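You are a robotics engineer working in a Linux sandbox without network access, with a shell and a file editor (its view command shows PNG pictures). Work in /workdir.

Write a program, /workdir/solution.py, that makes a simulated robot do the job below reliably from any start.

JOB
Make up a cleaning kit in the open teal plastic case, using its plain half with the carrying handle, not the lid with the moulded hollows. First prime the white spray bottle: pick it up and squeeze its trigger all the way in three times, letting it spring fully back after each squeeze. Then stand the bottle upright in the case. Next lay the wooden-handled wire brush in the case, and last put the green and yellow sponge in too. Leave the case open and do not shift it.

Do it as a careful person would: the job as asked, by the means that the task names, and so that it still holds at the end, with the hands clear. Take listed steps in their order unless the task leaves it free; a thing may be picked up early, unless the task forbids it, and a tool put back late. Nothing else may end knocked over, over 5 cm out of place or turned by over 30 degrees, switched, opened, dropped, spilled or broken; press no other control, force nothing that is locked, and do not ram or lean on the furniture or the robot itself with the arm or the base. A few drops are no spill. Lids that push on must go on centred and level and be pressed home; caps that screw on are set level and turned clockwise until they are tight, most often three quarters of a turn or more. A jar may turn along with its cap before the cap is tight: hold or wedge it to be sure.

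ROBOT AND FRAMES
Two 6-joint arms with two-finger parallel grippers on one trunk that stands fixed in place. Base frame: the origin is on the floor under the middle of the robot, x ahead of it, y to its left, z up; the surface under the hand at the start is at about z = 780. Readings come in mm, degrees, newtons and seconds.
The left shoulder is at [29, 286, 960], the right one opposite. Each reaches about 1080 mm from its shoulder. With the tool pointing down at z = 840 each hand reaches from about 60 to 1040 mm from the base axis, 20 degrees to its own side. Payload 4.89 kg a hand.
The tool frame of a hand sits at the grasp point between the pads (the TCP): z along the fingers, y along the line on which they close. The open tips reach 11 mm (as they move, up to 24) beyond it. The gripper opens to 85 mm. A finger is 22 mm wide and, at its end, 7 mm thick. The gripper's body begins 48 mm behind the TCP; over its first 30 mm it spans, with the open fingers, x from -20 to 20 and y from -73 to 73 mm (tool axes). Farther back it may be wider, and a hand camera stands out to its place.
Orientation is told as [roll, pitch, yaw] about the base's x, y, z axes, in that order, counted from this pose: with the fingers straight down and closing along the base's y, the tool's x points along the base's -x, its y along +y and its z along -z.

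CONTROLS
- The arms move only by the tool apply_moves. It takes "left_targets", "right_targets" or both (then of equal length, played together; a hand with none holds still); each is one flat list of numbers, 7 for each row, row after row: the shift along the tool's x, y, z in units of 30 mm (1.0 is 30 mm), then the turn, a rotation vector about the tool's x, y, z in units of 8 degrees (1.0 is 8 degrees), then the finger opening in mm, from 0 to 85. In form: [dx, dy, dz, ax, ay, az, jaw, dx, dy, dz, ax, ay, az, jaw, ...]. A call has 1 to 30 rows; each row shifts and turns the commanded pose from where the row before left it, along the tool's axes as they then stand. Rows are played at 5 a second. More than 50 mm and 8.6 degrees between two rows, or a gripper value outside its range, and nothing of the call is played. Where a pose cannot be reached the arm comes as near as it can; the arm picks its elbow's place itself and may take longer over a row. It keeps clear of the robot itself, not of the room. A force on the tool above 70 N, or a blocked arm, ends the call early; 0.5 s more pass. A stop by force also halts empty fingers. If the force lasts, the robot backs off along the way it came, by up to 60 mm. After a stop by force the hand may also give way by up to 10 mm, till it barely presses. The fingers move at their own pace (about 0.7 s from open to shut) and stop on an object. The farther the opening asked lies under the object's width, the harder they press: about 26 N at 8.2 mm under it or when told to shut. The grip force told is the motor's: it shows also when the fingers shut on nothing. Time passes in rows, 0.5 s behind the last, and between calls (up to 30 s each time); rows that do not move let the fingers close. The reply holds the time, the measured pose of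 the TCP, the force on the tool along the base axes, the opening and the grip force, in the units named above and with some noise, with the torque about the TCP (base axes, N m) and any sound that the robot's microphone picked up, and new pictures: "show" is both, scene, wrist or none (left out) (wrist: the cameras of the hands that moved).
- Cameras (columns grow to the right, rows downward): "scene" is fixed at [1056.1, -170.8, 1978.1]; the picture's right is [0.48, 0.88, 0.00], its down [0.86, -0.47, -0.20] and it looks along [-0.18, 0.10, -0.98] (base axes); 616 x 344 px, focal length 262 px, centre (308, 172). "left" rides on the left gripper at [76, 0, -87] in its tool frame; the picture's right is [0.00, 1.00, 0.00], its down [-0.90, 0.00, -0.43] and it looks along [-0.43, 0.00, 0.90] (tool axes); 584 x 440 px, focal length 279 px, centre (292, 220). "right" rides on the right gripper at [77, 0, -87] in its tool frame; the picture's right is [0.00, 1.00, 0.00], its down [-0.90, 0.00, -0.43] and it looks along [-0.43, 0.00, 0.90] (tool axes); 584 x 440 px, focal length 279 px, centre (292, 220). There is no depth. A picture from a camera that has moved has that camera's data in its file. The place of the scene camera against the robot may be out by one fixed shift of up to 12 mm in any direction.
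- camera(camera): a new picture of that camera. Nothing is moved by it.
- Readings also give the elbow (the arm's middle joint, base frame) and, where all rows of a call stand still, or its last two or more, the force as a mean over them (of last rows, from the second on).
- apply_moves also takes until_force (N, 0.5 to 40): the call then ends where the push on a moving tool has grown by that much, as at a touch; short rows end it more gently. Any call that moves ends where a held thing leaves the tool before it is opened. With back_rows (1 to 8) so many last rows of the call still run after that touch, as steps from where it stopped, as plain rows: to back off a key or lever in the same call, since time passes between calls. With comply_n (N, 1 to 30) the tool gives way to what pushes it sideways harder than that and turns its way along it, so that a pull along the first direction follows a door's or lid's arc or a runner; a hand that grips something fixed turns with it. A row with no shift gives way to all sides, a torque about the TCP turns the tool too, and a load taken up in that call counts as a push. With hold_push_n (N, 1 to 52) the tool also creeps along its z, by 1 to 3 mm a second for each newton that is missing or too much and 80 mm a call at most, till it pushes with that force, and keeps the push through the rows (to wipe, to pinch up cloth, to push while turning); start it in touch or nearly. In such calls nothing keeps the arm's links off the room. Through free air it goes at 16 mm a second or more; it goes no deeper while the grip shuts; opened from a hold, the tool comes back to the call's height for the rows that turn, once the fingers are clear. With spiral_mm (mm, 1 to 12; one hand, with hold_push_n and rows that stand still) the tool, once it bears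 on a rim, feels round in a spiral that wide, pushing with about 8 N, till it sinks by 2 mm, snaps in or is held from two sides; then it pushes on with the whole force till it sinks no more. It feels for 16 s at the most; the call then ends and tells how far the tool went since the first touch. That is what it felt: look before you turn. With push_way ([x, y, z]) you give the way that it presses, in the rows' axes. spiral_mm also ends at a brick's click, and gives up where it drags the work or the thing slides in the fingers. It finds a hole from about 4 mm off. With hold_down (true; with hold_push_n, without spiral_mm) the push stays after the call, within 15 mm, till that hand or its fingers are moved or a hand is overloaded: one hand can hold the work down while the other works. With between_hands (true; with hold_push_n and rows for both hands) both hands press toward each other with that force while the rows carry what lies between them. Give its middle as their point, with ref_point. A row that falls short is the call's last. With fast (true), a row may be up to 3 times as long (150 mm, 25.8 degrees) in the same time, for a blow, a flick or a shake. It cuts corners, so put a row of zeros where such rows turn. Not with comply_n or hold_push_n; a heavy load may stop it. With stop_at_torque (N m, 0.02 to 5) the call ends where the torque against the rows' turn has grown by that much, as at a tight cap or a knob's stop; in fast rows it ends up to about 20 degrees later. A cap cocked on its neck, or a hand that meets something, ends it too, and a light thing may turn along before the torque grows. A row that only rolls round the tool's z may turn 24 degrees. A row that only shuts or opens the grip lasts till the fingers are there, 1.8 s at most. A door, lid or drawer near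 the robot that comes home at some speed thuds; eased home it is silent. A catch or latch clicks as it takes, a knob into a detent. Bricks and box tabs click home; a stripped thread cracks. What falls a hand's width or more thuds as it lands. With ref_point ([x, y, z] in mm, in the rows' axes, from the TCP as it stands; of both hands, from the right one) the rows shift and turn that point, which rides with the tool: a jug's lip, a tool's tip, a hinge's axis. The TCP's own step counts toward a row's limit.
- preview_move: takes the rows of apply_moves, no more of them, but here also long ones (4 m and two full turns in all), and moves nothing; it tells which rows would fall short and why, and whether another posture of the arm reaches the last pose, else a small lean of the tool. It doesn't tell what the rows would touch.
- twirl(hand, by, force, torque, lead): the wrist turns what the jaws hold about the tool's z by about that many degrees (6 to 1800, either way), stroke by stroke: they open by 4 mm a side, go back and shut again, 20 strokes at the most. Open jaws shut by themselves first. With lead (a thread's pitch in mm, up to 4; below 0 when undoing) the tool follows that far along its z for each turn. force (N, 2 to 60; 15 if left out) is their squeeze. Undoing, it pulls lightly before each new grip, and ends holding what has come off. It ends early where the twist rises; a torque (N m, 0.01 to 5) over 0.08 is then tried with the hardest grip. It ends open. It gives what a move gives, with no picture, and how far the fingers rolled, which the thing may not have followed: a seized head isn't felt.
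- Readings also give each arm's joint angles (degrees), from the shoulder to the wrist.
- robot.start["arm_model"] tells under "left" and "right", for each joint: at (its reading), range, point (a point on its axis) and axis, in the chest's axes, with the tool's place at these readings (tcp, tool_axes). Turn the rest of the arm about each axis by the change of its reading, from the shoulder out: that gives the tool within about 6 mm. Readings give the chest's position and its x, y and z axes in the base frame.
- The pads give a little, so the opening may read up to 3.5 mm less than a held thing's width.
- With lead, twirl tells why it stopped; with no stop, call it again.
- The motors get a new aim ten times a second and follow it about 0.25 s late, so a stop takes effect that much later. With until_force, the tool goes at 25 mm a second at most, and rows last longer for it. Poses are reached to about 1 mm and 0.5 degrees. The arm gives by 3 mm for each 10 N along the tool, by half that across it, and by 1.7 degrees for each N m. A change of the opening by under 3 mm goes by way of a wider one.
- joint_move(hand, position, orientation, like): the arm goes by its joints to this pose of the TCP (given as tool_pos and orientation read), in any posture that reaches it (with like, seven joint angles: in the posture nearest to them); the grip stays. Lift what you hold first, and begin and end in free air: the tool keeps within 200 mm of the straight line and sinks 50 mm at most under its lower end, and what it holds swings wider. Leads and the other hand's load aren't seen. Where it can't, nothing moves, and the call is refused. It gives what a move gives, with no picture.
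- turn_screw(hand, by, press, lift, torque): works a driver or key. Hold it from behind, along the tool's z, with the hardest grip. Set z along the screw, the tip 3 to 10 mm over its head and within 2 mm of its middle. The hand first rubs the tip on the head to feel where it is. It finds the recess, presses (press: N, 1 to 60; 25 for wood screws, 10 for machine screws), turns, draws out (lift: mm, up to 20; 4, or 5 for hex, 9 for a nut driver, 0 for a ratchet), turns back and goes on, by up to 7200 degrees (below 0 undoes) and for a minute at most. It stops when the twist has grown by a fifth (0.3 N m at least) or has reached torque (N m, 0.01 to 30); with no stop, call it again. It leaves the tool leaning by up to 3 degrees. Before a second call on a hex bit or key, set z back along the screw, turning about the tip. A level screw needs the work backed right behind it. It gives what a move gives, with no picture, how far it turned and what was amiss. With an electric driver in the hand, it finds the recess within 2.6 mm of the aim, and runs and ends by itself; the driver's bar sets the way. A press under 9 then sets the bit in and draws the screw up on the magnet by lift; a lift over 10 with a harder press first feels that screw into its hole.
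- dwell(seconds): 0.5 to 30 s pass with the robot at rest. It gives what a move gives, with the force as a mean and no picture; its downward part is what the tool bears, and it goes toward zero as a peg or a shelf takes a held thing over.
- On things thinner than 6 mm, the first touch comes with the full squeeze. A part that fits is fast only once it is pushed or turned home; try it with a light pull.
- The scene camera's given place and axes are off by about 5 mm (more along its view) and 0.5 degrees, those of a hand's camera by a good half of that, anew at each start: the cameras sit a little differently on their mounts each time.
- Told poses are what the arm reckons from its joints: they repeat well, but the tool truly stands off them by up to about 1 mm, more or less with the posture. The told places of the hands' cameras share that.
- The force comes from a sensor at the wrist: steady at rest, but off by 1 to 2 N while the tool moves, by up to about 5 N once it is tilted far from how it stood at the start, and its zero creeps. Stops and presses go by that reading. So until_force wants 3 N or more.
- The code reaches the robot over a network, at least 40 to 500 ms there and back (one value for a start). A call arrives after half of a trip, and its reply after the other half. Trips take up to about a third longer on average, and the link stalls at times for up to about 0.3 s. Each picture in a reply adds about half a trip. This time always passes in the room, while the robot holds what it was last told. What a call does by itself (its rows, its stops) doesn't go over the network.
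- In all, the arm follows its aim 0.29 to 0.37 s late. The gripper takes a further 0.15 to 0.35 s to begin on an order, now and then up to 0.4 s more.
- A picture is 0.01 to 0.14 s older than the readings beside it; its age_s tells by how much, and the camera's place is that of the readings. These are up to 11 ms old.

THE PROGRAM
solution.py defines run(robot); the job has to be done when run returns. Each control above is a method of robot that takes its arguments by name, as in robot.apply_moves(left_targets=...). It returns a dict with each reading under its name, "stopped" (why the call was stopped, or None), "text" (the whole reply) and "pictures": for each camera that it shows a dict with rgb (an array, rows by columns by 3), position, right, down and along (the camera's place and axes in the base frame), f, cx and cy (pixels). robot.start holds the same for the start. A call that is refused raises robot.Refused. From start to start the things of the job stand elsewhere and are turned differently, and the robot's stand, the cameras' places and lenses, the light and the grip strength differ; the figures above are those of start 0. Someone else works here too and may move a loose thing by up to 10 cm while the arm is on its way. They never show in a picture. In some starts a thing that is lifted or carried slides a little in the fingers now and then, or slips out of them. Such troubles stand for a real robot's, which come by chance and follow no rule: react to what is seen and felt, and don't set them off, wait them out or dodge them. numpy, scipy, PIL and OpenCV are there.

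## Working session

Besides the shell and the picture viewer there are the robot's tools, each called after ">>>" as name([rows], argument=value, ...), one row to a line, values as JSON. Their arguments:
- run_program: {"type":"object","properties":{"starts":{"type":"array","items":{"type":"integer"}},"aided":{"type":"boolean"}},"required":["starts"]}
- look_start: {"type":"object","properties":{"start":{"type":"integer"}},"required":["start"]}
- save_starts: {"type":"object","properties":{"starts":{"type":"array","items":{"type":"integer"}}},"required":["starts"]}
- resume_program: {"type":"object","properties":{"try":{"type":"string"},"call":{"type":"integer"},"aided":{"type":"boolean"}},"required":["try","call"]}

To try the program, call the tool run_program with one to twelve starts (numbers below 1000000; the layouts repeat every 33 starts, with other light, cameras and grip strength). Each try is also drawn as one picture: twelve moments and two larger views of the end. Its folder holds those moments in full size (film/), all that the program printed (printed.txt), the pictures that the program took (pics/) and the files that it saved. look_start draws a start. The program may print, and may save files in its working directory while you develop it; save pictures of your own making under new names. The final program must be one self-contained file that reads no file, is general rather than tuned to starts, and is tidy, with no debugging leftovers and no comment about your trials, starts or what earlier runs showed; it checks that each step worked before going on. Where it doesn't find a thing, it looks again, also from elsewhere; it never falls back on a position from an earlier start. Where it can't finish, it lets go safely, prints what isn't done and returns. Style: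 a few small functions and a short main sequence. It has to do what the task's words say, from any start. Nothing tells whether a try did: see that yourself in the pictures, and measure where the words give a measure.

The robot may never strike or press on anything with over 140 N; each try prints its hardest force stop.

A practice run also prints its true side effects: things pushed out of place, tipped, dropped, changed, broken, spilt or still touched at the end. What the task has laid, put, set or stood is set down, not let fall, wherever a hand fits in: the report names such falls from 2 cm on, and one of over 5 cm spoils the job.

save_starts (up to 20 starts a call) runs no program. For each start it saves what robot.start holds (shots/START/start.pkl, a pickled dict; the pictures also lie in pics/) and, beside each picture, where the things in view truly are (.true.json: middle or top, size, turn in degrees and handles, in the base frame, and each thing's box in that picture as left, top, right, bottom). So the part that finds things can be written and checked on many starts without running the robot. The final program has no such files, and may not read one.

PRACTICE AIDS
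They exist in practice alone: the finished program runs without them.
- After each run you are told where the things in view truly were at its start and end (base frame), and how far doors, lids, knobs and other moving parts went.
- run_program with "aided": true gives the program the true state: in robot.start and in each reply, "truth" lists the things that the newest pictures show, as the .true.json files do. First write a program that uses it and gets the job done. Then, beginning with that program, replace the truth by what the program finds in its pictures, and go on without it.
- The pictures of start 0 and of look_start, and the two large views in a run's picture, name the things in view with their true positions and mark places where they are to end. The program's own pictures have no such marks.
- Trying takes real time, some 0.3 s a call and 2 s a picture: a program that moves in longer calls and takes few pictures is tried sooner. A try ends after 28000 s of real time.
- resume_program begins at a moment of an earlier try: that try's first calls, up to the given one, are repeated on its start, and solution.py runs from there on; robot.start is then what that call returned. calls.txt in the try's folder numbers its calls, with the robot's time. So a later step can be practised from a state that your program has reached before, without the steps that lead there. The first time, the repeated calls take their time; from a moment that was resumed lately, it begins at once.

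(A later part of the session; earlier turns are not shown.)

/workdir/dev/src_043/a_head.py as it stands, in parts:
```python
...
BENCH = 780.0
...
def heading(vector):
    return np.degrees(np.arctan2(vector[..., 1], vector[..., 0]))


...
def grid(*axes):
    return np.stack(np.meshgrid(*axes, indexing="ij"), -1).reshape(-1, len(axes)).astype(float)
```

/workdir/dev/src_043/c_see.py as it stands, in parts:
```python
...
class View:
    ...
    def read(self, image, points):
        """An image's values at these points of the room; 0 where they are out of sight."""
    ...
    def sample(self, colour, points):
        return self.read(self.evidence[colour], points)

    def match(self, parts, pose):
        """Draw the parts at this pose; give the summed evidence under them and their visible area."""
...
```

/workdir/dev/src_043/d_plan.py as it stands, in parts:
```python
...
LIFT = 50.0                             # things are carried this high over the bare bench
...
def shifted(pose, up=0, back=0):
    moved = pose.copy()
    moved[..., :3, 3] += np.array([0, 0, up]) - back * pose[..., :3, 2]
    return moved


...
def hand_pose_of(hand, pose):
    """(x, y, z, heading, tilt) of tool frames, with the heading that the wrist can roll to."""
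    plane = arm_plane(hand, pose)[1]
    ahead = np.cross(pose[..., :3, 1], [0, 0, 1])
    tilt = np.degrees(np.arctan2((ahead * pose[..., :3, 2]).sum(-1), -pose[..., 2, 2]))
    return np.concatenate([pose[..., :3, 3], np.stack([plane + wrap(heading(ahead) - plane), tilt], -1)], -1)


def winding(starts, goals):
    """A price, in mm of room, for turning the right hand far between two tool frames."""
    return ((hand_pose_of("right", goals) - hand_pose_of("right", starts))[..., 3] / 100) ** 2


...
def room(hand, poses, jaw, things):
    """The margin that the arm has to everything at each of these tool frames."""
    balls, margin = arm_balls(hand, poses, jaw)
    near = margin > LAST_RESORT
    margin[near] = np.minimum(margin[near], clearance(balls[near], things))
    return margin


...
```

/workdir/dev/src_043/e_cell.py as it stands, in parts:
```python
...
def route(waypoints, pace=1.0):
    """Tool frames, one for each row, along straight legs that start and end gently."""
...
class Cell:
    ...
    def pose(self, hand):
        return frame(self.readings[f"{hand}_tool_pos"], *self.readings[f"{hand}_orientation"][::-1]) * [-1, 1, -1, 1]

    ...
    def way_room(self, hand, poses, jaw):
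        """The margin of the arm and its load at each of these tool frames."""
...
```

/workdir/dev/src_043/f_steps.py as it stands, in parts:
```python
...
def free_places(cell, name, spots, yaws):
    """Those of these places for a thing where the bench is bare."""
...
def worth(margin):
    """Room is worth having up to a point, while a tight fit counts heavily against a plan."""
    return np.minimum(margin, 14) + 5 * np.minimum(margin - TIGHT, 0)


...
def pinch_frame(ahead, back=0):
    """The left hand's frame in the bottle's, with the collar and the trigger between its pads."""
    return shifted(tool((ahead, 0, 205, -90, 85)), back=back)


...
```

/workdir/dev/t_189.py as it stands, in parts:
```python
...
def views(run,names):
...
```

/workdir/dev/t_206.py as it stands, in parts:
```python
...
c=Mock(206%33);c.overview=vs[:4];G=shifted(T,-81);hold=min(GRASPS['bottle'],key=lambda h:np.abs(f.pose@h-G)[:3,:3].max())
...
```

```bash
cd /workdir/dev; cat >> t_206.py <<'E'
cell=c
places = free_places(cell, "bottle", grid(range(500, 861, 30), range(-240, 241, 30)), np.arange(-60, 91, 10))
places = np.concatenate([shifted(places, LIFT + up) for up in (0, 60, 120)])
margins = [room("left", places @ pinch_frame(15, back), 85, cell.things) for back in (0, 60, 120)]
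ml=np.min(margins,0);mr=room("right", places @ hold, 30, cell.things);margin=np.minimum(ml,mr)
effort = np.linalg.norm(places[:, :3, 3] - [650, -60, BENCH], axis=1) / 50 + places[:, 2, 3] / 10
effort += np.abs(heading(places[:, :3, 0]) - 20) / 17 
wi=winding(cell.pose("right"), places @ hold);m=worth(margin-4)-effort
for y in range(-60,91,10):
    k=np.flatnonzero(np.abs(heading(places[:,:3,0])-y)<1)
    for grp in (k[wi[k]<3],k[wi[k]>=3]):
        if len(grp):
            j=grp[m[grp].argmax()];b=hand_pose_of('right',places[j]@hold)
            print(y,places[j,:3,3],f'merit {m[j]:.1f} wind {wi[j]:.1f} l {ml[j]:.0f} r {mr[j]:.0f} straight {c.way_room("right",route([a,b],.7),24).min():.0f}')
E
time python3 t_206.py 2>&1 | tail -40
```

```text
[ 809.  -40. 1122.  161.  -60.]
[803. -40. 780.] -21.949319431086792
[ 586. -264. 1104.   30.    8.]
[ 453.  -41. 1105.   30.    8.]
place [650. -60. 830.] 40.0
[ 801.  -39. 1085.  158.  -60.] [ 648.  -62. 1085. -140.  -60.]
[[ 801.  -39. 1085.  158.  -60.]
 [ 696. -690. 1199.   54.  -37.]
 [ 443. -433. 1053.   -4.  -43.]
 [ 550. -550. 1085.    9.  -60.]
 [ 648.  -62. 1085. -140.  -60.]] 116
[  20.   20.   20.   20.   20.   20.   20.   20.   20.   20.   20.   20.   20.   20.   20.   20.   20.   19.   18.   17.   17.   16.   13.    5.   -3.  -10.  -16.  -21.  -36.  -51.  -65.  -78.  -90.
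 -102. -112. -122. -131. -139. -145. -151. -156. -159. -162. -163. -163. -162. -160. -157. -152. -146. -140. -132. -123. -113. -102.  -90.  -77.  -63.  -48.  -32.  -16.    1.   19.   20.   20.   20.
   20.   20.   20.   20.   20.   20.   20.   20.   20.   20.   20.   20.   20.   20.   20.   20.   20.   20.   20.   20.   20.   20.   20.   20.   20.   20.   20.   20.   20.   20.   20.   20.   20.
   20.]
{'brush': (array([564., 150.]), np.float64(168.0)), 'sponge': (array([764.,  99.]), np.float64(35.0)), 'case': (array([1052., -500.]), np.float64(-149.0)), 'tester': (array([964., 263.]), np.float64(45.0))}
-60 [530.  60. 830.] merit -260.0 wind 0.1 l -10 r -21 straight -21
-50 [ 500. -150.  830.] merit -101.1 wind 0.1 l 6 r 16 straight 16
-40 [ 560. -120.  830.] merit -81.9 wind 0.0 l 11 r 19 straight 19
-30 [650. -30. 830.] merit -80.4 wind 0.0 l 11 r 20 straight 20
-20 [620.  60. 830.] merit -103.1 wind 0.0 l 5 r 20 straight 20
-10 [620. 210. 830.] merit -104.5 wind 0.0 l 5 r 20 straight 10
0 [ 590. -240.  830.] merit -179.5 wind 0.0 l -8 r -8 straight -8
10 [ 500. -150.  890.] merit -146.3 wind 0.1 l 10 r -1 straight -1
10 [ 770. -240.  830.] merit -167.8 wind 10.8 l 20 r -6 straight -177
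20 [500. -60. 830.] merit -163.9 wind 0.2 l 7 r -6 straight -6
20 [ 650. -240.  830.] merit -72.7 wind 10.1 l 20 r 20 straight -135
30 [560.  30. 830.] merit -265.5 wind 0.3 l -14 r -23 straight -23
30 [ 650. -120.  830.] merit -71.2 wind 9.5 l 20 r 20 straight -154
40 [650. -60. 830.] merit -71.2 wind 8.9 l 20 r 20 straight -163
50 [650. -60. 830.] merit -71.8 wind 8.3 l 20 r 20 straight -161
60 [650. -60. 830.] merit -72.4 wind 7.7 l 20 r 20 straight -159
70 [650. -60. 830.] merit -72.9 wind 7.2 l 20 r 20 straight -157
80 [650. -60. 830.] merit -73.5 wind 6.7 l 20 r 20 straight -155
90 [650. -60. 830.] merit -74.1 wind 6.2 l 20 r 20 straight -153
real	0m9.275s
user	0m8.746s
sys	0m0.703s
```

```bash
cd /workdir/runs; ls */log.txt | wc -l; ls */log.txt | tail -3; cat ../dev/wrap.py; f=$(ls */log.txt | tail -1); grep -n -i "feel\|set_down" $f | head -30
```

```text
98
037_start185/log.txt
037_start186/log.txt
037_start187/log.txt


# ======== dev only
import pickle, time, sys
sys.path.insert(0, '/workdir/dev')
_log = open('log.txt', 'w')
def LOG(*a): print(*a, file=_log, flush=True)
def _unit(az): return np.array([np.cos(np.radians(az)), np.sin(np.radians(az)), 0])
def _tposes(things):
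    T={t['name']:t for t in things or []};o={}
    if 'spray bottle' in T:
        t=T['spray bottle'];a=t['yaw']+180;o['bottle']=frame(np.array(t['centre'])-3.5*_unit(a)-[0,0,135],a),t.get('tilt')
    if 'wire brush' in T:
        t=T['wire brush'];o['brush']=frame(np.array(t['centre'])-[0,0,20],t['yaw']),t.get('tilt')
    if 'sponge' in T:
        t=T['sponge'];c=np.array(t['corners']);e=c[0]-c[1]+c[3]-c[2];f=c[1]-c[2]+c[0]-c[3]
        if np.hypot(*f[:2])>np.hypot(*e[:2]):e=f
        o['sponge']=frame(np.array(t['centre'])-[0,0,16],heading(e)),t.get('tilt')
    if 'tool case' in T:
        t=T['tool case'];o['case']=frame(np.array(t['centre'])+151*_unit(t['yaw']+90)-[0,0,36],t['yaw']),t.get('tilt')
    return o
_S = {'n': 0, 'truth': {}, 'calls': 0}
def _err(name, P):
    if name not in _S['truth']: return ''
    T, tilt = _S['truth'][name];c = frame([0,0,{'bottle':135,'brush':20,'sponge':16}.get(name,0)])
    E = np.linalg.inv(T @ c) @ P @ c; y = heading(E[:3, 0])
    if name == 'sponge': y = wrap(2*y)/2
    return f'ERR {E[:3,3].round(1)} yaw {y:.1f} pitch {-np.degrees(np.arcsin(P[2,0])):.1f} truetilt {tilt}'
class _Robot:
    def __init__(s, r): s.r, s.start, s.Refused = r, r.start, r.Refused
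    def camera(s, camera):
        r = s.r.camera(camera=camera); _S['calls'] += 1; _S['truth'] = {**_S['truth'], **_tposes(r.get('truth'))}; _S['raw'] = r.get('truth')
        _S['pic'] = r['pictures'][camera]; _S.setdefault('full', {}).update({t['name']: t for t in r.get('truth') or []})
        for t in r.get('truth') or []:
            if t['name'] in ('spray bottle','wire brush','sponge','tool case'):
                c = np.array(t['centre'], float); o = _S.setdefault('last', {}).get(t['name'])
                if o is not None and np.abs(c-o).max() > 12: LOG('  TRUTH', t['name'], o, '->', c, 'yaw', t.get('yaw'), 'tilt', t.get('tilt'))
                _S['last'][t['name']] = c
        return r
    def apply_moves(s, **k):
        if _S.get('sq'): k['show'] = 'wrist'
        r = s.r.apply_moves(**k); _S['calls'] += 1
        if _S.get('sq'):
            LOG('  TRIG', [t.get('now', t.get('tilt')) for t in r.get('truth') or [] if 'spray' in t['name']], 'rF', r['right_contact_force'], 'rg', r['right_grasp_force'], 'mean', r.get('left_mean force'))
        pass; _S['truth'] = {}; h = 'left' if 'left_targets' in k else 'right'
        P = frame(r[h+'_tool_pos'], *r[h+'_orientation'][::-1]) * [-1, 1, -1, 1]
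        snd = [l for l in r['text'].split('\n') if 'heard' in l]
        LOG(f"   #{_S['calls']} t{r['time']} {h[0]} n{len(k[h+'_targets'])//7}{'g' if 'until_force' in k else ''} {hand_pose_of(h,P).round(0).astype(int).tolist()} F{r[h+'_contact_force']} w{r['left_grip_width']}/{r['right_grip_width']} g{r[h+'_grasp_force']}", r['stopped'] or '', *snd)
        return r
    def dwell(s, **k):
        r = s.r.dwell(**k); _S['calls'] += 1; LOG(f"   #{_S['calls']} dwell w{r['left_grip_width']}/{r['right_grip_width']}", r['stopped'] or ''); return r
    def __getattr__(s, n): return getattr(s.r, n)
_look = Cell.look
def _look2(self, camera):
    v = _look(self, camera); _S['n'] += 1
    pickle.dump({'pic': {**_S['pic'], 'position': v.position}, 'truth': _S['raw'], 'cam': camera, 'open': v.open, 'wood': v.wood, 'things': dict(self.things), 'loads': {h: (l[0], self.load_pose(h)) for h, l in self.loads.items()}, 'tools': {h: self.pose(h) for h in SIDE}}, open(f"snap_{_S['n']:03d}_{camera}.pkl", 'wb'))
    LOG(f"   #{_S['calls']} snap {_S['n']} {camera}")
    return v
Cell.look = _look2
_refine = refine
def refine(parts, pose, views, *a, **k):
    r = _refine(parts, pose, views, *a, **k)
    if k.get('steps') != (12, 6, 3):
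        if _S.get('quiet'): return r
        name = [n for n in LOOKS if LOOKS[n] is parts]+[f'{n}~{k}' for n in TOPPLED for k,p in enumerate(TOPPLED[n]) if p is parts]; name = name[0] if name else 'bottle'
        D = np.linalg.inv(pose) @ r[0]
        LOG(f'  fit {name} q{r[1]/max(r[2],1):.2f} a{r[2]:.0f} at {r[0][:3,3].round(0)} {heading(r[0][:3,0]):.0f} moved {D[:3,3].round(1)} {heading(D[:3,0]):.1f}', _err(name, r[0]))
    return r
_sf = search_fallen
def search_fallen(cell, name, spots):
    _S['quiet'] = True
    try: f = _sf(cell, name, spots)
    finally: _S['quiet'] = False
    if f.pose is not None:
        t = _S.get('full', {}).get({'brush': 'wire brush', 'bottle': 'spray bottle'}.get(name, name), {})
        P = np.vstack([p[1] for p in f.parts]); m = apply(f.pose, [(P.min(0) + P.max(0)) / 2])[0]
        kind = [i for i, p in enumerate([LOOKS[name], *TOPPLED[name]]) if p is f.parts][0]
        LOG(f"  FALLEN {name}~{kind} q{f.evidence/max(f.area,1):.2f} a{f.area:.0f} at {m.round()} yaw {heading(f.pose[:3,0]):.0f} p{-np.degrees(np.arcsin(f.pose[2,0])):.0f} | true {t.get('centre')} yaw {t.get('yaw')} tilt {t.get('tilt')} z {t.get('foot_top_z')}")
    return f
def _trace(f):
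    def g(*a, **k):
        t = time.process_time()
        LOG(f.__name__, *[x for x in a if isinstance(x, (str, int, np.integer))])
        try: r = f(*a, **k)
        except Trouble as e: LOG('TROUBLE in', f.__name__, e); raise
        if f.__name__ == 'plan_berths': LOG(f'  margin {r[1].max(initial=-99):.1f} cpu {time.process_time()-t:.1f}')
        return r
    return g
for _n in 'survey take_hold set_down bring_round fetch squeeze prime stow plan_berths let_go put_aside stand_up'.split():
    if _n in globals(): globals()[_n] = _trace(globals()[_n])
_sq = squeeze
def squeeze(cell):
    _S['sq'] = True
    try: _sq(cell)
    finally: _S['sq'] = False
_run = run
def run(robot):
    import os
    r = _Robot(robot)
    if os.path.exists('/workdir/dev/preset.py'):
        exec(open('/workdir/dev/preset.py').read(), globals()); preset(r)
    if os.path.exists('/workdir/dev/stress.py'):
        exec(open('/workdir/dev/stress.py').read(), globals())
    try: _run(r)
    except KeyboardInterrupt: print('dev stop')
30:set_down left
53:set_down right
87:set_down right
93:TROUBLE in set_down the brush met something on the way down
105:set_down right
231:set_down right
263:set_down right
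```

```bash
cd /workdir/dev; cat > t_bench2.py <<'E'
from t_189 import *
import os,sys
runs=[f'043_start{n}' for n in range(200,212)]+[f'038_start{n}' for n in range(188,200)]+[f'042_start{n}' for n in (502,512,515,558,717)]
for run in runs:
    ns=sorted(n[:-4] for n in os.listdir(f'/workdir/runs/{run}/pics') if n.endswith('png') and not n.startswith('000'))[:3]
    vs=views(run,ns)
    xs,ys=np.arange(200,700,5),np.arange(-450,450,5)
    sp=grid(xs,ys,[BENCH]);out=[]
    for v in vs:
        m=(v.sample('wood',sp)>0).reshape(len(xs),len(ys)).astype(np.uint8)
        o=cv2.morphologyEx(m,cv2.MORPH_OPEN,np.ones((7,7)));p=sp[o.ravel()>0]
        out.append((int((p[:,0]-p[:,1]).min()),int((p[:,0]+p[:,1]).min())) if len(p) else None)
    print(run,out)
E
python3 t_bench2.py
```

```text
043_start200 [(140, 290), (270, 275), (140, 260)]
043_start201 [(285, 245), (480, 305), (265, -200)]
043_start202 [(285, 350), (290, 355), (250, 335)]
043_start203 [(215, 250), (280, 285), (185, 285)]
043_start204 [(280, 280), (285, 285), (240, 280)]
043_start205 [(215, 275), (270, 285), (225, 275)]
043_start206 [(280, 285), (315, 285), (250, 250)]
043_start207 [(205, 355), (275, 355), (225, 350)]
043_start208 [(210, 195), (280, 275), (205, -205)]
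043_start209 [(210, 280), (265, 285), (190, 270)]
043_start210 [(215, 285), (285, 280), (210, 275)]
043_start211 [(210, 280), (345, 285), (200, 275)]
038_start188 [(210, 290), (275, 285), (210, 295)]
038_start189 [(230, 355), (560, 350), (125, -210)]
038_start190 [(225, 365), (280, 355), (195, 340)]
038_start191 [(210, 345), (290, 350), (220, 340)]
038_start192 [(140, 350), (290, 355), (125, 355)]
038_start193 [(280, 285), (280, 285), (285, 255)]
038_start194 [(285, 355), (285, 355), (225, 285)]
038_start195 [(205, 275), (295, 285), (205, 285)]
038_start196 [(210, 285), (270, 285), (195, -120)]
038_start197 [(145, 355), (275, 355), (100, 340)]
038_start198 [(210, 280), (275, 280), (190, 265)]
038_start199 [(140, 280), (310, 280), (100, -205)]
042_start502 [(210, 285), (275, 280), (210, 275)]
042_start512 [(280, 325), (290, 545), (290, 265)]
042_start515 [(275, 280), (290, 280), (300, 270)]
042_start558 [(215, 285), (290, 285), (200, 285)]
042_start717 [(205, 355), (265, 355), (205, 365)]
```

```bash
cd /workdir/runs; cat > ../dev/t_touch.py <<'E'
import glob,re,collections,numpy as np
out=collections.defaultdict(list)
for f in sorted(glob.glob('/workdir/runs/0[23]*/log.txt')):
    L=open(f).read().split('\n');name=None;ctx=None
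    for i,l in enumerate(L):
        if l.startswith('stow'):name=l.split()[1];ctx='case'
        elif l.startswith(('bring_round','put_aside','fetch')):ctx=None
        elif l.startswith('set_down') and ctx:
            mv=[]
            for m in L[i+1:i+14]:
                k=re.match(r'\s+#\d+ t[\d.]+ \w n(\d+)(g?) \[(.*?)\]',m)
                if k:mv.append((k[2],eval(k[3])[2]))
                elif m.strip():break
            g=[z for a,z in mv if a]
            if g and mv[0][0]=='':out[name].append((g[-1]-(mv[0][1]-90),f.split('/')[3]))
            ctx=None
for n,v in out.items():
    print(n,len(v),sorted(collections.Counter(a for a,_ in v).items()),[x for x in v if x[0]>8])
E
python3 ../dev/t_touch.py
```

```text
bottle 45 [(-4, 1), (-2, 1), (-1, 8), (0, 4), (1, 8), (2, 5), (3, 4), (4, 4), (7, 3), (9, 1), (10, 1), (11, 1), (62, 1), (63, 1), (64, 2)] [(11, '024_start152'), (62, '036_start170'), (64, '036_start171'), (64, '036_start175'), (9, '036_start177'), (63, '036_start180'), (10, '037_start172')]
brush 42 [(-7, 1), (-3, 1), (-2, 4), (-1, 5), (0, 8), (1, 12), (2, 1), (3, 1), (5, 1), (8, 1), (28, 2), (39, 1), (41, 1), (43, 1), (49, 1), (55, 1)] [(28, '020_start136'), (39, '036_start178'), (55, '036_start179'), (43, '037_start181'), (41, '037_start184'), (28, '037_start185'), (49, '037_start187')]
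sponge 38 [(-2, 1), (0, 2), (1, 3), (2, 12), (3, 12), (4, 3), (5, 1), (34, 2), (62, 1), (64, 1)] [(34, '036_start173'), (64, '036_start174'), (34, '036_start176'), (62, '036_start177')]
```

```bash
cd /workdir/runs; for r in 020_start136 037_start185; do echo == $r; awk '/^stow brush/{c++} c==1{print; n++} n>26{exit}' $r/log.txt | cut -c1-200; done
```

```text
== 020_start136
stow brush
plan_berths
  margin 6.1 cpu 1.3
   #80 t217.2 r n30 [875, -345, 1062, -141, -40] F[0.6, 0.6, -0.9] w84.8/29.2 g25.0 
   #81 t222.3 r n21 [1078, -423, 911, -142, -40] F[1.1, 0.7, -1.5] w84.8/29.2 g25.0 
set_down right
   #82 t223.7 r n2 [1077, -424, 912, -142, -40] F[0.5, 0.6, -1.2] w84.8/29.2 g24.8 
   #83 t227.3 r n17g [1077, -424, 859, -141, -39] F[0.7, 0.7, -0.9] w84.8/29.2 g25.1 stopped in row 10 (right hand): the force on the tool changed by as much as was asked; the commanded pose now lies 
   #84 t229.2 r n9g [1076, -424, 852, -142, -39] F[0.6, 0.7, 1.4] w84.8/29.2 g24.6 stopped in row 5 (right hand): the force on the tool changed by as much as was asked; the commanded pose now lies on 
   #85 t230.8 r n8g [1076, -424, 850, -142, -39] F[1.5, 0.8, 1.1] w84.8/29.2 g24.7 stopped in row 4 (right hand): the force on the tool changed by as much as was asked; the commanded pose now lies on 
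   #86 t232.4 r n1 [1077, -424, 850, -142, -40] F[1.0, 0.6, 0.0] w84.8/43.6 g0.0 
   #87 t234.3 r n5 [1077, -424, 911, -142, -40] F[0.6, 0.1, -0.1] w84.8/43.6 g0.1 
  TRUTH wire brush [559.  39. 812.] -> [1088. -421.  808.] yaw -144.0 tilt 0
   #88 snap 14 right
  fit brush q0.91 a11190 at [1092. -416.  788.] -144 moved [8.  2.4 0. ] -2.1 ERR [-5.8 -1.9 -0. ] yaw 0.0 pitch -0.0 truetilt 0
fetch sponge
plan_berths
  margin 5.0 cpu 0.2
take_hold right sponge 0
   #89 t236.2 l n2 [430, 479, 1200, 0, 0] F[0.2, -0.1, -0.9] w84.8/43.6 g0.2 
   #90 t243.2 r n30 [839, -196, 927, -32, -9] F[-0.1, -0.6, -0.2] w84.8/43.6 g0.0 
   #91 t247.2 r n15 [800, 131, 897, 35, 10] F[0.4, 0.2, 0.1] w84.8/43.6 g0.2 
   #92 t248.6 r n1 [800, 131, 897, 35, 10] F[0.2, 0.3, 0.1] w84.8/84.8 g0.1 
   #93 snap 15 right
  fit sponge q0.98 a13201 at [796. 129. 780.] -145 moved [6. 0. 0.] -0.0 ERR [-6.4 -3.2  0. ] yaw -0.4 pitch -0.0 truetilt None
   #94 t250.3 r n2 [794, 127, 896, 35, 10] F[0.9, -0.5, 0.0] w84.8/84.8 g0.0 
   #95 t255.3 r n14g [794, 127, 805, 35, 10] F[-0.2, 0.2, 0.4] w84.8/84.8 g0.0 
== 037_start185
stow brush
plan_berths
  margin 6.4 cpu 3.1
   #47 t148.4 r n30 [600, -175, 911, 6, 10] F[-0.4, -0.1, -1.3] w85.1/29.6 g35.6 
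   #48 t152.6 r n17 [926, -344, 911, -47, 10] F[-0.1, 0.3, -2.2] w85.1/29.6 g35.5 
STAGE brush d [-55.  30.   0.] yaw -3
   #49 t154.4 r n5 [870, -312, 911, -49, 10] F[0.2, 0.3, -1.6] w85.1/29.6 g35.6 
set_down right
   #50 t155.6 r n2 [870, -312, 911, -50, 10] F[0.1, 0.1, -1.8] w85.1/29.6 g36.2 
   #51 t158.1 r n16g [870, -312, 884, -50, 10] F[-0.4, 0.2, -1.7] w85.1/29.6 g36.1 stopped in row 7 (right hand): the force on the tool changed by as much as was asked; the commanded pose now lies on 
   #52 t159.8 r n13g [870, -312, 880, -50, 10] F[-0.2, 0.6, -2.4] w85.1/29.6 g36.2 stopped in row 5 (right hand): the force on the tool changed by as much as was asked; the commanded pose now lies on 
   #53 t161.5 r n12g [870, -312, 873, -50, 10] F[-0.4, 0.2, -2.3] w85.1/29.6 g36.0 stopped in row 5 (right hand): the force on the tool changed by as much as was asked; the commanded pose now lies on 
   #54 t163.2 r n11g [870, -312, 868, -50, 10] F[-0.1, 0.6, -2.1] w85.1/29.6 g35.8 stopped in row 5 (right hand): the force on the tool changed by as much as was asked; the commanded pose now lies on 
   #55 t165.0 r n10g [870, -313, 861, -50, 10] F[0.4, 0.2, -1.9] w85.1/29.6 g35.7 stopped in row 5 (right hand): the force on the tool changed by as much as was asked; the commanded pose now lies on t
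   #56 t166.6 r n9g [870, -312, 856, -50, 10] F[-0.3, 0.1, -1.9] w85.1/29.6 g35.6 stopped in row 4 (right hand): the force on the tool changed by as much as was asked; the commanded pose now lies on t
   #57 t168.3 r n9g [869, -312, 850, -50, 10] F[0.2, 0.7, -1.3] w85.1/29.6 g35.7 stopped in row 5 (right hand): the force on the tool changed by as much as was asked; the commanded pose now lies on th
   #58 t169.8 r n8g [870, -313, 849, -50, 10] F[1.1, -0.3, 0.6] w85.1/29.6 g35.2 stopped in row 4 (right hand): the force on the tool changed by as much as was asked; the commanded pose now lies on th
   #59 t171.2 r n1 [870, -313, 849, -50, 10] F[0.0, 0.3, -0.6] w85.1/44.0 g0.1 
   #60 t172.9 r n5 [870, -312, 911, -50, 10] F[-0.3, -0.1, -1.2] w85.1/44.0 g0.1 
  TRUTH wire brush [683. 309. 800.] -> [ 881. -326.  830.] yaw 130.0 tilt 22
   #61 snap 11 right
  fit brush q0.88 a14422 at [ 887. -333.  788.] 132 moved [-6.   0.1  0. ] 1.7 ERR [ -9.3  -0.  -22. ] yaw 2.1 pitch -0.0 truetilt 22
inspect_case
   #62 t177.1 r n15 [826, -302, 1170, 9, 8] F[0.0, -0.1, -0.3] w85.1/44.0 g0.1 
   #63 t179.3 r n1 [826, -302, 1170, 9, 8] F[0.0, -0.1, -0.9] w85.1/85.1 g0.1 
   #64 snap 12 right
  fit case q0.66 a53069 at [1039. -234.  780.] -43 moved [53.6 18.9  0. ] 2.9 ERR [ 0.3 -2.7  0. ] yaw 0.3 pitch -0.0 truetilt 0
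```

```bash
cd /workdir/dev; cat t_fall.py; ls t_*.py; grep -h FALLEN ../runs/*/log.txt | wc -l;  grep -H "FALLEN brush" ../runs/*/log.txt | cut -c9-200
```

```text
import sys,glob,pickle,time,types
exec(''.join(open(f'/workdir/src/{f}.py').read() for f in('a_head','b_shapes','c_see','d_plan','e_cell','f_steps')))
src=open('/workdir/dev/wrap.py').read();exec(src[src.index('def _unit'):src.index('_S = {')])
def groups(run):
    fs=sorted(glob.glob(f'/workdir/runs/{run}/snap*'))
    return [fs[k-2:k+2] for k,f in enumerate(fs) if 'scene' in f and k+1<len(fs) and 'right' in fs[k+1]]
def load(g):
    vs=[];T={};raw={}
    for f in g:
        s=pickle.load(open(f,'rb'));v=View(s['pic'],s['wood']);v.open=s['open'];vs.append(v.discount_floor());T.update(_tposes(s['truth']));raw.update({t['name']:t for t in s['truth'] or []})
    return vs,T,raw
if __name__=='__main__':
  for a in sys.argv[1:]:
    run,ks=a.split(':')
    for k in ks.split(','):
        g=groups(run)[int(k)];vs,T,raw=load(g);out=[]
        for n,tn,h in(('bottle','spray bottle',135),('brush','wire brush',20),('sponge','sponge',16)):
            if n not in T:continue
            c=types.SimpleNamespace(overview=vs,things={'case':T['case'][0],n:frame((*T[n][0][:2,3]+[60,-50],BENCH))})
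            t=time.time();f=search_fallen(c,n,grid(np.arange(350,1250,10),np.arange(-700,700,10),[BENCH]))
            kind=[i for i,p in enumerate([LOOKS[n],*TOPPLED[n]]) if p is f.parts][0]
            P=np.vstack([p[1] for p in f.parts]);m=apply(f.pose,[(P.min(0)+P.max(0))/2])[0]
            out.append(f"{n[:2]}~{kind} tt{raw[tn].get('tilt')} e{(m-raw[tn]['centre']).round().astype(int).tolist()} p{-np.degrees(np.arcsin(f.pose[2,0])):.0f} q{f.evidence/f.area:.2f} {time.time()-t:.0f}s")
        print(run,k,' | '.join(out),flush=True)
t_189.py
t_202.py
t_202b.py
t_206.py
t_24.py
t_49.py
t_bench.py
t_bench2.py
t_br2.py
t_br3.py
t_br4.py
t_bri.py
t_brush.py
t_cal.py
t_cal2.py
t_cast.py
t_cast2.py
t_cast3.py
t_d2.py
t_dbg.py
t_dims.py
t_dims2.py
t_dims3.py
t_dims4.py
t_dims5.py
t_fall.py
t_fall2.py
t_far.py
t_fit.py
t_fv.py
t_light.py
t_light2.py
t_miss.py
t_mock.py
t_plan.py
t_px.py
t_px2.py
t_q.py
t_r.py
t_room.py
t_see.py
t_see2.py
t_stand.py
t_su.py
t_su2.py
t_tone.py
t_touch.py
t_w.py
t_way.py
t_wood.py
162
024_start130/log.txt:  FALLEN brush~2 q0.55 a11850 at [669. 316. 794.] yaw -127 p-0 | true [666.0, 316.0, 794.0] yaw -127.0 tilt 85 z [776.0, 812.0]
024_start133/log.txt:  FALLEN brush~0 q0.95 a8966 at [630. 356. 800.] yaw -128 p-0 | true [630.0, 353.0, 800.0] yaw -129.0 tilt 0 z [780.0, 820.0]
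024_start138/log.txt:  FALLEN brush~1 q0.67 a9318 at [754. 362. 794.] yaw -160 p0 | true [752.0, 362.0, 794.0] yaw -160.0 tilt 83 z [777.0, 812.0]
024_start141/log.txt:  FALLEN brush~1 q0.51 a9709 at [606. 327. 794.] yaw -135 p-0 | true [601.0, 328.0, 794.0] yaw -135.0 tilt 83 z [777.0, 812.0]
024_start141/log.txt:  FALLEN brush~3 q0.56 a16577 at [819. -81. 798.] yaw -176 p-0 | true [817.0, -80.0, 798.0] yaw -177.0 tilt 178 z [775.0, 821.0]
024_start141/log.txt:  FALLEN brush~3 q0.44 a15969 at [ 904. -257.  858.] yaw 153 p-1 | true [902.0, -254.0, 864.0] yaw 152.0 tilt 176 z [837.0, 891.0]
024_start141/log.txt:  FALLEN brush~3 q0.42 a16473 at [ 907. -260.  859.] yaw 153 p-1 | true [905.0, -256.0, 864.0] yaw 152.0 tilt 176 z [837.0, 891.0]
024_start145/log.txt:  FALLEN brush~1 q0.64 a8683 at [521. 298. 794.] yaw 58 p-0 | true [533.0, 284.0, 798.0] yaw 56.0 tilt 178 z [775.0, 821.0]
024_start145/log.txt:  FALLEN brush~1 q0.57 a10472 at [516. 294. 794.] yaw 60 p-0 | true [532.0, 284.0, 798.0] yaw 56.0 tilt 178 z [775.0, 821.0]
024_start145/log.txt:  FALLEN brush~3 q0.56 a10633 at [533. 284. 798.] yaw 56 p-0 | true [531.0, 285.0, 798.0] yaw 56.0 tilt 178 z [775.0, 821.0]
024_start145/log.txt:  FALLEN brush~1 q0.53 a7697 at [518. 298. 794.] yaw 59 p-0 | true [531.0, 285.0, 798.0] yaw 56.0 tilt 178 z [775.0, 821.0]
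024_start145/log.txt:  FALLEN brush~1 q0.59 a10530 at [514. 293. 794.] yaw 59 p-0 | true [531.0, 285.0, 798.0] yaw 56.0 tilt 178 z [775.0, 821.0]
024_start145/log.txt:  FALLEN brush~1 q0.60 a9582 at [517. 299. 794.] yaw 60 p-0 | true [530.0, 286.0, 798.0] yaw 56.0 tilt 178 z [775.0, 821.0]
024_start145/log.txt:  FALLEN brush~1 q0.61 a7416 at [514. 297. 794.] yaw 60 p-0 | true [529.0, 286.0, 798.0] yaw 56.0 tilt 178 z [775.0, 821.0]
024_start145/log.txt:  FALLEN brush~1 q0.60 a10499 at [513. 297. 794.] yaw 58 p-0 | true [529.0, 287.0, 798.0] yaw 56.0 tilt 178 z [775.0, 821.0]
024_start145/log.txt:  FALLEN brush~1 q0.63 a9431 at [514. 301. 794.] yaw 59 p-0 | true [527.0, 289.0, 798.0] yaw 55.0 tilt 178 z [775.0, 821.0]
024_start145/log.txt:  FALLEN brush~1 q0.64 a7390 at [510. 297. 794.] yaw 59 p-0 | true [527.0, 289.0, 798.0] yaw 55.0 tilt 178 z [775.0, 821.0]
024_start145/log.txt:  FALLEN brush~3 q0.14 a13905 at [328.   4. 849.] yaw -154 p-21 | true [245.0, 364.0, 14.0] yaw -132.0 tilt 83 z [-3.0, 32.0]
024_start145/log.txt:  FALLEN brush~3 q0.13 a13748 at [328.   2. 837.] yaw -158 p-12 | true [245.0, 364.0, 14.0] yaw -132.0 tilt 83 z [-3.0, 32.0]
024_start145/log.txt:  FALLEN brush~3 q0.12 a15367 at [331.   5. 853.] yaw -157 p-20 | true [245.0, 364.0, 14.0] yaw -132.0 tilt 83 z [-3.0, 32.0]
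024_start145/log.txt:  FALLEN brush~3 q0.14 a12656 at [327.  -7. 832.] yaw -157 p-15 | true [245.0, 364.0, 14.0] yaw -132.0 tilt 83 z [-3.0, 32.0]
024_start145/log.txt:  FALLEN brush~3 q0.13 a13197 at [328.  -5. 831.] yaw -157 p-15 | true [245.0, 364.0, 14.0] yaw -132.0 tilt 83 z [-3.0, 32.0]
024_start145/log.txt:  FALLEN brush~3 q0.12 a14077 at [330.  -0. 833.] yaw -158 p-13 | true [245.0, 364.0, 14.0] yaw -132.0 tilt 83 z [-3.0, 32.0]
024_start145/log.txt:  FALLEN brush~3 q0.13 a13878 at [328.   4. 847.] yaw -154 p-21 | true [245.0, 364.0, 14.0] yaw -132.0 tilt 83 z [-3.0, 32.0]
024_start145/log.txt:  FALLEN brush~3 q0.12 a13289 at [328.   3. 829.] yaw -159 p-10 | true [245.0, 364.0, 14.0] yaw -132.0 tilt 83 z [-3.0, 32.0]
024_start145/log.txt:  FALLEN brush~3 q0.11 a14322 at [328.   1. 839.] yaw -157 p-14 | true [245.0, 364.0, 14.0] yaw -132.0 tilt 83 z [-3.0, 32.0]
024_start145/log.txt:  FALLEN brush~3 q0.14 a12695 at [333.  -7. 834.] yaw -153 p-15 | true [245.0, 364.0, 14.0] yaw -132.0 tilt 83 z [-3.0, 32.0]
024_start145/log.txt:  FALLEN brush~3 q0.13 a13295 at [332.  -5. 833.] yaw -155 p-14 | true [245.0, 364.0, 14.0] yaw -132.0 tilt 83 z [-3.0, 32.0]
024_start145/log.txt:  FALLEN brush~3 q0.11 a14445 at [328.   0. 842.] yaw -158 p-17 | true [245.0, 364.0, 14.0] yaw -132.0 tilt 83 z [-3.0, 32.0]
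024_start145/log.txt:  FALLEN brush~3 q0.13 a13513 at [326.  -2. 841.] yaw -154 p-19 | true [245.0, 364.0, 14.0] yaw -132.0 tilt 83 z [-3.0, 32.0]
024_start145/log.txt:  FALLEN brush~3 q0.12 a13202 at [332.  -2. 829.] yaw -156 p-11 | true [245.0, 364.0, 14.0] yaw -132.0 tilt 83 z [-3.0, 32.0]
024_start145/log.txt:  FALLEN brush~3 q0.11 a14867 at [328.   2. 843.] yaw -161 p-18 | true [245.0, 364.0, 14.0] yaw -132.0 tilt 83 z [-3.0, 32.0]
024_start152/log.txt:  FALLEN brush~0 q0.87 a12001 at [682. 161. 800.] yaw -94 p-0 | true [681.0, 156.0, 800.0] yaw -94.0 tilt 0 z [780.0, 820.0]
024_start152/log.txt:  FALLEN brush~2 q0.61 a11298 at [688. 169. 794.] yaw -93 p-0 | true [688.0, 165.0, 794.0] yaw -93.0 tilt 83 z [777.0, 812.0]
024_start152/log.txt:  FALLEN brush~3 q0.55 a14510 at [812. -89. 798.] yaw -122 p-0 | true [810.0, -91.0, 798.0] yaw -122.0 tilt 178 z [775.0, 821.0]
024_start152/log.txt:  FALLEN brush~3 q0.68 a14792 at [ 799. -144.  798.] yaw -126 p-0 | true [799.0, -145.0, 798.0] yaw -126.0 tilt 178 z [775.0, 821.0]
024_start152/log.txt:  FALLEN brush~3 q0.36 a15217 at [ 955. -396.  850.] yaw 134 p22 | true [958.0, -398.0, 840.0] yaw 136.0 tilt 163 z [781.0, 899.0]
024_start152/log.txt:  FALLEN brush~3 q0.35 a19808 at [ 952. -393.  847.] yaw 134 p21 | true [958.0, -398.0, 840.0] yaw 136.0 tilt 163 z [781.0, 899.0]
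024_start152/log.txt:  FALLEN brush~3 q0.36 a15160 at [ 954. -398.  852.] yaw 134 p22 | true [958.0, -398.0, 840.0] yaw 136.0 tilt 163 z [781.0, 899.0]
024_start152/log.txt:  FALLEN brush~3 q0.38 a19063 at [ 951. -398.  848.] yaw 136 p20 | true [958.0, -398.0, 840.0] yaw 136.0 tilt 163 z [781.0, 899.0]
024_start152/log.txt:  FALLEN brush~3 q0.34 a16615 at [ 953. -396.  853.] yaw 134 p23 | true [958.0, -398.0, 840.0] yaw 136.0 tilt 163 z [781.0, 899.0]
024_start152/log.txt:  FALLEN brush~3 q0.34 a19837 at [ 952. -394.  851.] yaw 133 p23 | true [958.0, -398.0, 840.0] yaw 136.0 tilt 163 z [781.0, 899.0]
024_start152/log.txt:  FALLEN brush~3 q0.40 a15375 at [ 957. -398.  845.] yaw 135 p18 | true [958.0, -398.0, 840.0] yaw 136.0 tilt 163 z [781.0, 899.0]
024_start152/log.txt:  FALLEN brush~3 q0.41 a16375 at [ 952. -400.  846.] yaw 139 p19 | true [956.0, -400.0, 840.0] yaw 137.0 tilt 163 z [781.0, 899.0]
024_start152/log.txt:  FALLEN brush~3 q0.40 a14830 at [ 954. -395.  847.] yaw 136 p20 | true [958.0, -398.0, 840.0] yaw 138.0 tilt 163 z [781.0, 899.0]
024_start152/log.txt:  FALLEN brush~3 q0.35 a19377 at [ 951. -394.  853.] yaw 135 p24 | true [958.0, -398.0, 840.0] yaw 138.0 tilt 163 z [781.0, 899.0]
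024_start152/log.txt:  FALLEN brush~3 q0.38 a16158 at [ 956. -397.  847.] yaw 136 p20 | true [958.0, -398.0, 840.0] yaw 138.0 tilt 163 z [781.0, 899.0]
024_start152/log.txt:  FALLEN brush~3 q0.35 a19744 at [ 950. -392.  848.] yaw 136 p22 | true [958.0, -398.0, 840.0] yaw 138.0 tilt 163 z [781.0, 899.0]
024_start152/log.txt:  FALLEN brush~3 q0.38 a15593 at [ 953. -395.  848.] yaw 136 p21 | true [958.0, -398.0, 840.0] yaw 138.0 tilt 163 z [781.0, 899.0]
024_start152/log.txt:  FALLEN brush~3 q0.35 a20507 at [ 951. -393.  850.] yaw 136 p23 | true [958.0, -398.0, 840.0] yaw 138.0 tilt 163 z [781.0, 899.0]
024_start152/log.txt:  FALLEN brush~3 q0.37 a15052 at [ 952. -399.  849.] yaw 138 p21 | true [958.0, -398.0, 840.0] yaw 138.0 tilt 163 z [781.0, 899.0]
024_start152/log.txt:  FALLEN brush~3 q0.37 a18916 at [ 952. -395.  849.] yaw 136 p21 | true [958.0, -398.0, 840.0] yaw 138.0 tilt 163 z [781.0, 899.0]
024_start152/log.txt:  FALLEN brush~3 q0.36 a16421 at [ 953. -396.  849.] yaw 136 p21 | true [958.0, -398.0, 840.0] yaw 138.0 tilt 163 z [781.0, 899.0]
024_start152/log.txt:  FALLEN brush~3 q0.37 a19536 at [ 953. -395.  848.] yaw 136 p21 | true [958.0, -398.0, 840.0] yaw 138.0 tilt 163 z [781.0, 899.0]
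025_start132/log.txt:  FALLEN brush~0 q0.65 a13400 at [ 939. -459.  808.] yaw -10 p-0 | true [940.0, -458.0, 808.0] yaw -10.0 tilt 0 z [788.0, 828.0]
025_start146/log.txt:  FALLEN brush~0 q0.96 a11944 at [560. 239. 800.] yaw -157 p0 | true [556.0, 237.0, 800.0] yaw -157.0 tilt 0 z [780.0, 820.0]
025_start146/log.txt:  FALLEN brush~0 q0.96 a12253 at [559. 238. 800.] yaw -157 p-0 | true [556.0, 237.0, 800.0] yaw -157.0 tilt 0 z [780.0, 820.0]
025_start146/log.txt:  FALLEN brush~0 q0.97 a7846 at [559. 238. 800.] yaw -157 p-0 | true [556.0, 237.0, 800.0] yaw -157.0 tilt 0 z [780.0, 820.0]
025_start146/log.txt:  FALLEN brush~0 q0.96 a11905 at [557. 238. 800.] yaw -157 p-0 | true [556.0, 237.0, 800.0] yaw -157.0 tilt 0 z [780.0, 820.0]
025_start146/log.txt:  FALLEN brush~0 q0.96 a11979 at [558. 238. 800.] yaw -157 p-0 | true [556.0, 237.0, 800.0] yaw -157.0 tilt 0 z [780.0, 820.0]
025_start146/log.txt:  FALLEN brush~0 q0.97 a7746 at [559. 239. 800.] yaw -157 p-0 | true [556.0, 237.0, 800.0] yaw -157.0 tilt 0 z [780.0, 820.0]
025_start146/log.txt:  FALLEN brush~0 q0.96 a11820 at [559. 238. 800.] yaw -157 p0 | true [556.0, 237.0, 800.0] yaw -157.0 tilt 0 z [780.0, 820.0]
027_start146/log.txt:  FALLEN brush~0 q0.93 a11711 at [554. 239. 800.] yaw -157 p-0 | true [556.0, 237.0, 800.0] yaw -157.0 tilt 0 z [780.0, 820.0]
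027_start146/log.txt:  FALLEN brush~0 q0.96 a11831 at [557. 240. 800.] yaw -157 p-0 | true [556.0, 237.0, 800.0] yaw -157.0 tilt 0 z [780.0, 820.0]
027_start146/log.txt:  FALLEN brush~0 q0.98 a7599 at [555. 240. 800.] yaw -157 p0 | true [556.0, 237.0, 800.0] yaw -157.0 tilt 0 z [780.0, 820.0]
036_start171/log.txt:  FALLEN brush~0 q0.84 a12706 at [729. 320. 800.] yaw -153 p-0 | true [728.0, 319.0, 800.0] yaw -154.0 tilt 0 z [780.0, 820.0]
036_start175/log.txt:  FALLEN brush~0 q0.86 a13948 at [533. 144. 800.] yaw 73 p-0 | true [531.0, 147.0, 800.0] yaw 72.0 tilt 0 z [780.0, 820.0]
036_start177/log.txt:  FALLEN brush~0 q0.92 a13873 at [614. 333. 800.] yaw -115 p-0 | true [612.0, 326.0, 800.0] yaw -115.0 tilt 1 z [777.0, 822.0]
036_start178/log.txt:  FALLEN brush~0 q0.48 a17765 at [ 779. -321.  836.] yaw 72 p11 | true [779.0, -319.0, 833.0] yaw 72.0 tilt 11 z [788.0, 879.0]
037_start176/log.txt:  FALLEN brush~3 q0.64 a13712 at [613. 299. 798.] yaw -122 p-0 | true [611.0, 296.0, 798.0] yaw -121.0 tilt 178 z [775.0, 821.0]
037_start182/log.txt:  FALLEN brush~0 q0.89 a11423 at [705. 279. 800.] yaw 37 p-0 | true [705.0, 281.0, 800.0] yaw 37.0 tilt 0 z [780.0, 820.0]
037_start184/log.txt:  FALLEN brush~0 q0.92 a10445 at [596. 104. 800.] yaw -46 p-0 | true [596.0, 104.0, 800.0] yaw -46.0 tilt 0 z [780.0, 820.0]
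037_start185/log.txt:  FALLEN brush~0 q0.43 a15920 at [ 883. -328.  833.] yaw 131 p-23 | true [881.0, -326.0, 830.0] yaw 130.0 tilt 22 z [762.0, 899.0]
037_start186/log.txt:  FALLEN brush~0 q0.86 a10878 at [660. 408. 800.] yaw 39 p-0 | true [664.0, 409.0, 800.0] yaw 39.0 tilt 0 z [780.0, 820.0]
037_start187/log.txt:  FALLEN brush~0 q0.80 a15321 at [687. -24. 800.] yaw 130 p-0 | true [686.0, -25.0, 800.0] yaw 130.0 tilt 0 z [780.0, 820.0]
037_start187/log.txt:  FALLEN brush~0 q0.45 a13249 at [ 898. -282.  808.] yaw -50 p-0 | true [897.0, -284.0, 808.0] yaw -50.0 tilt 0 z [788.0, 828.0]
```

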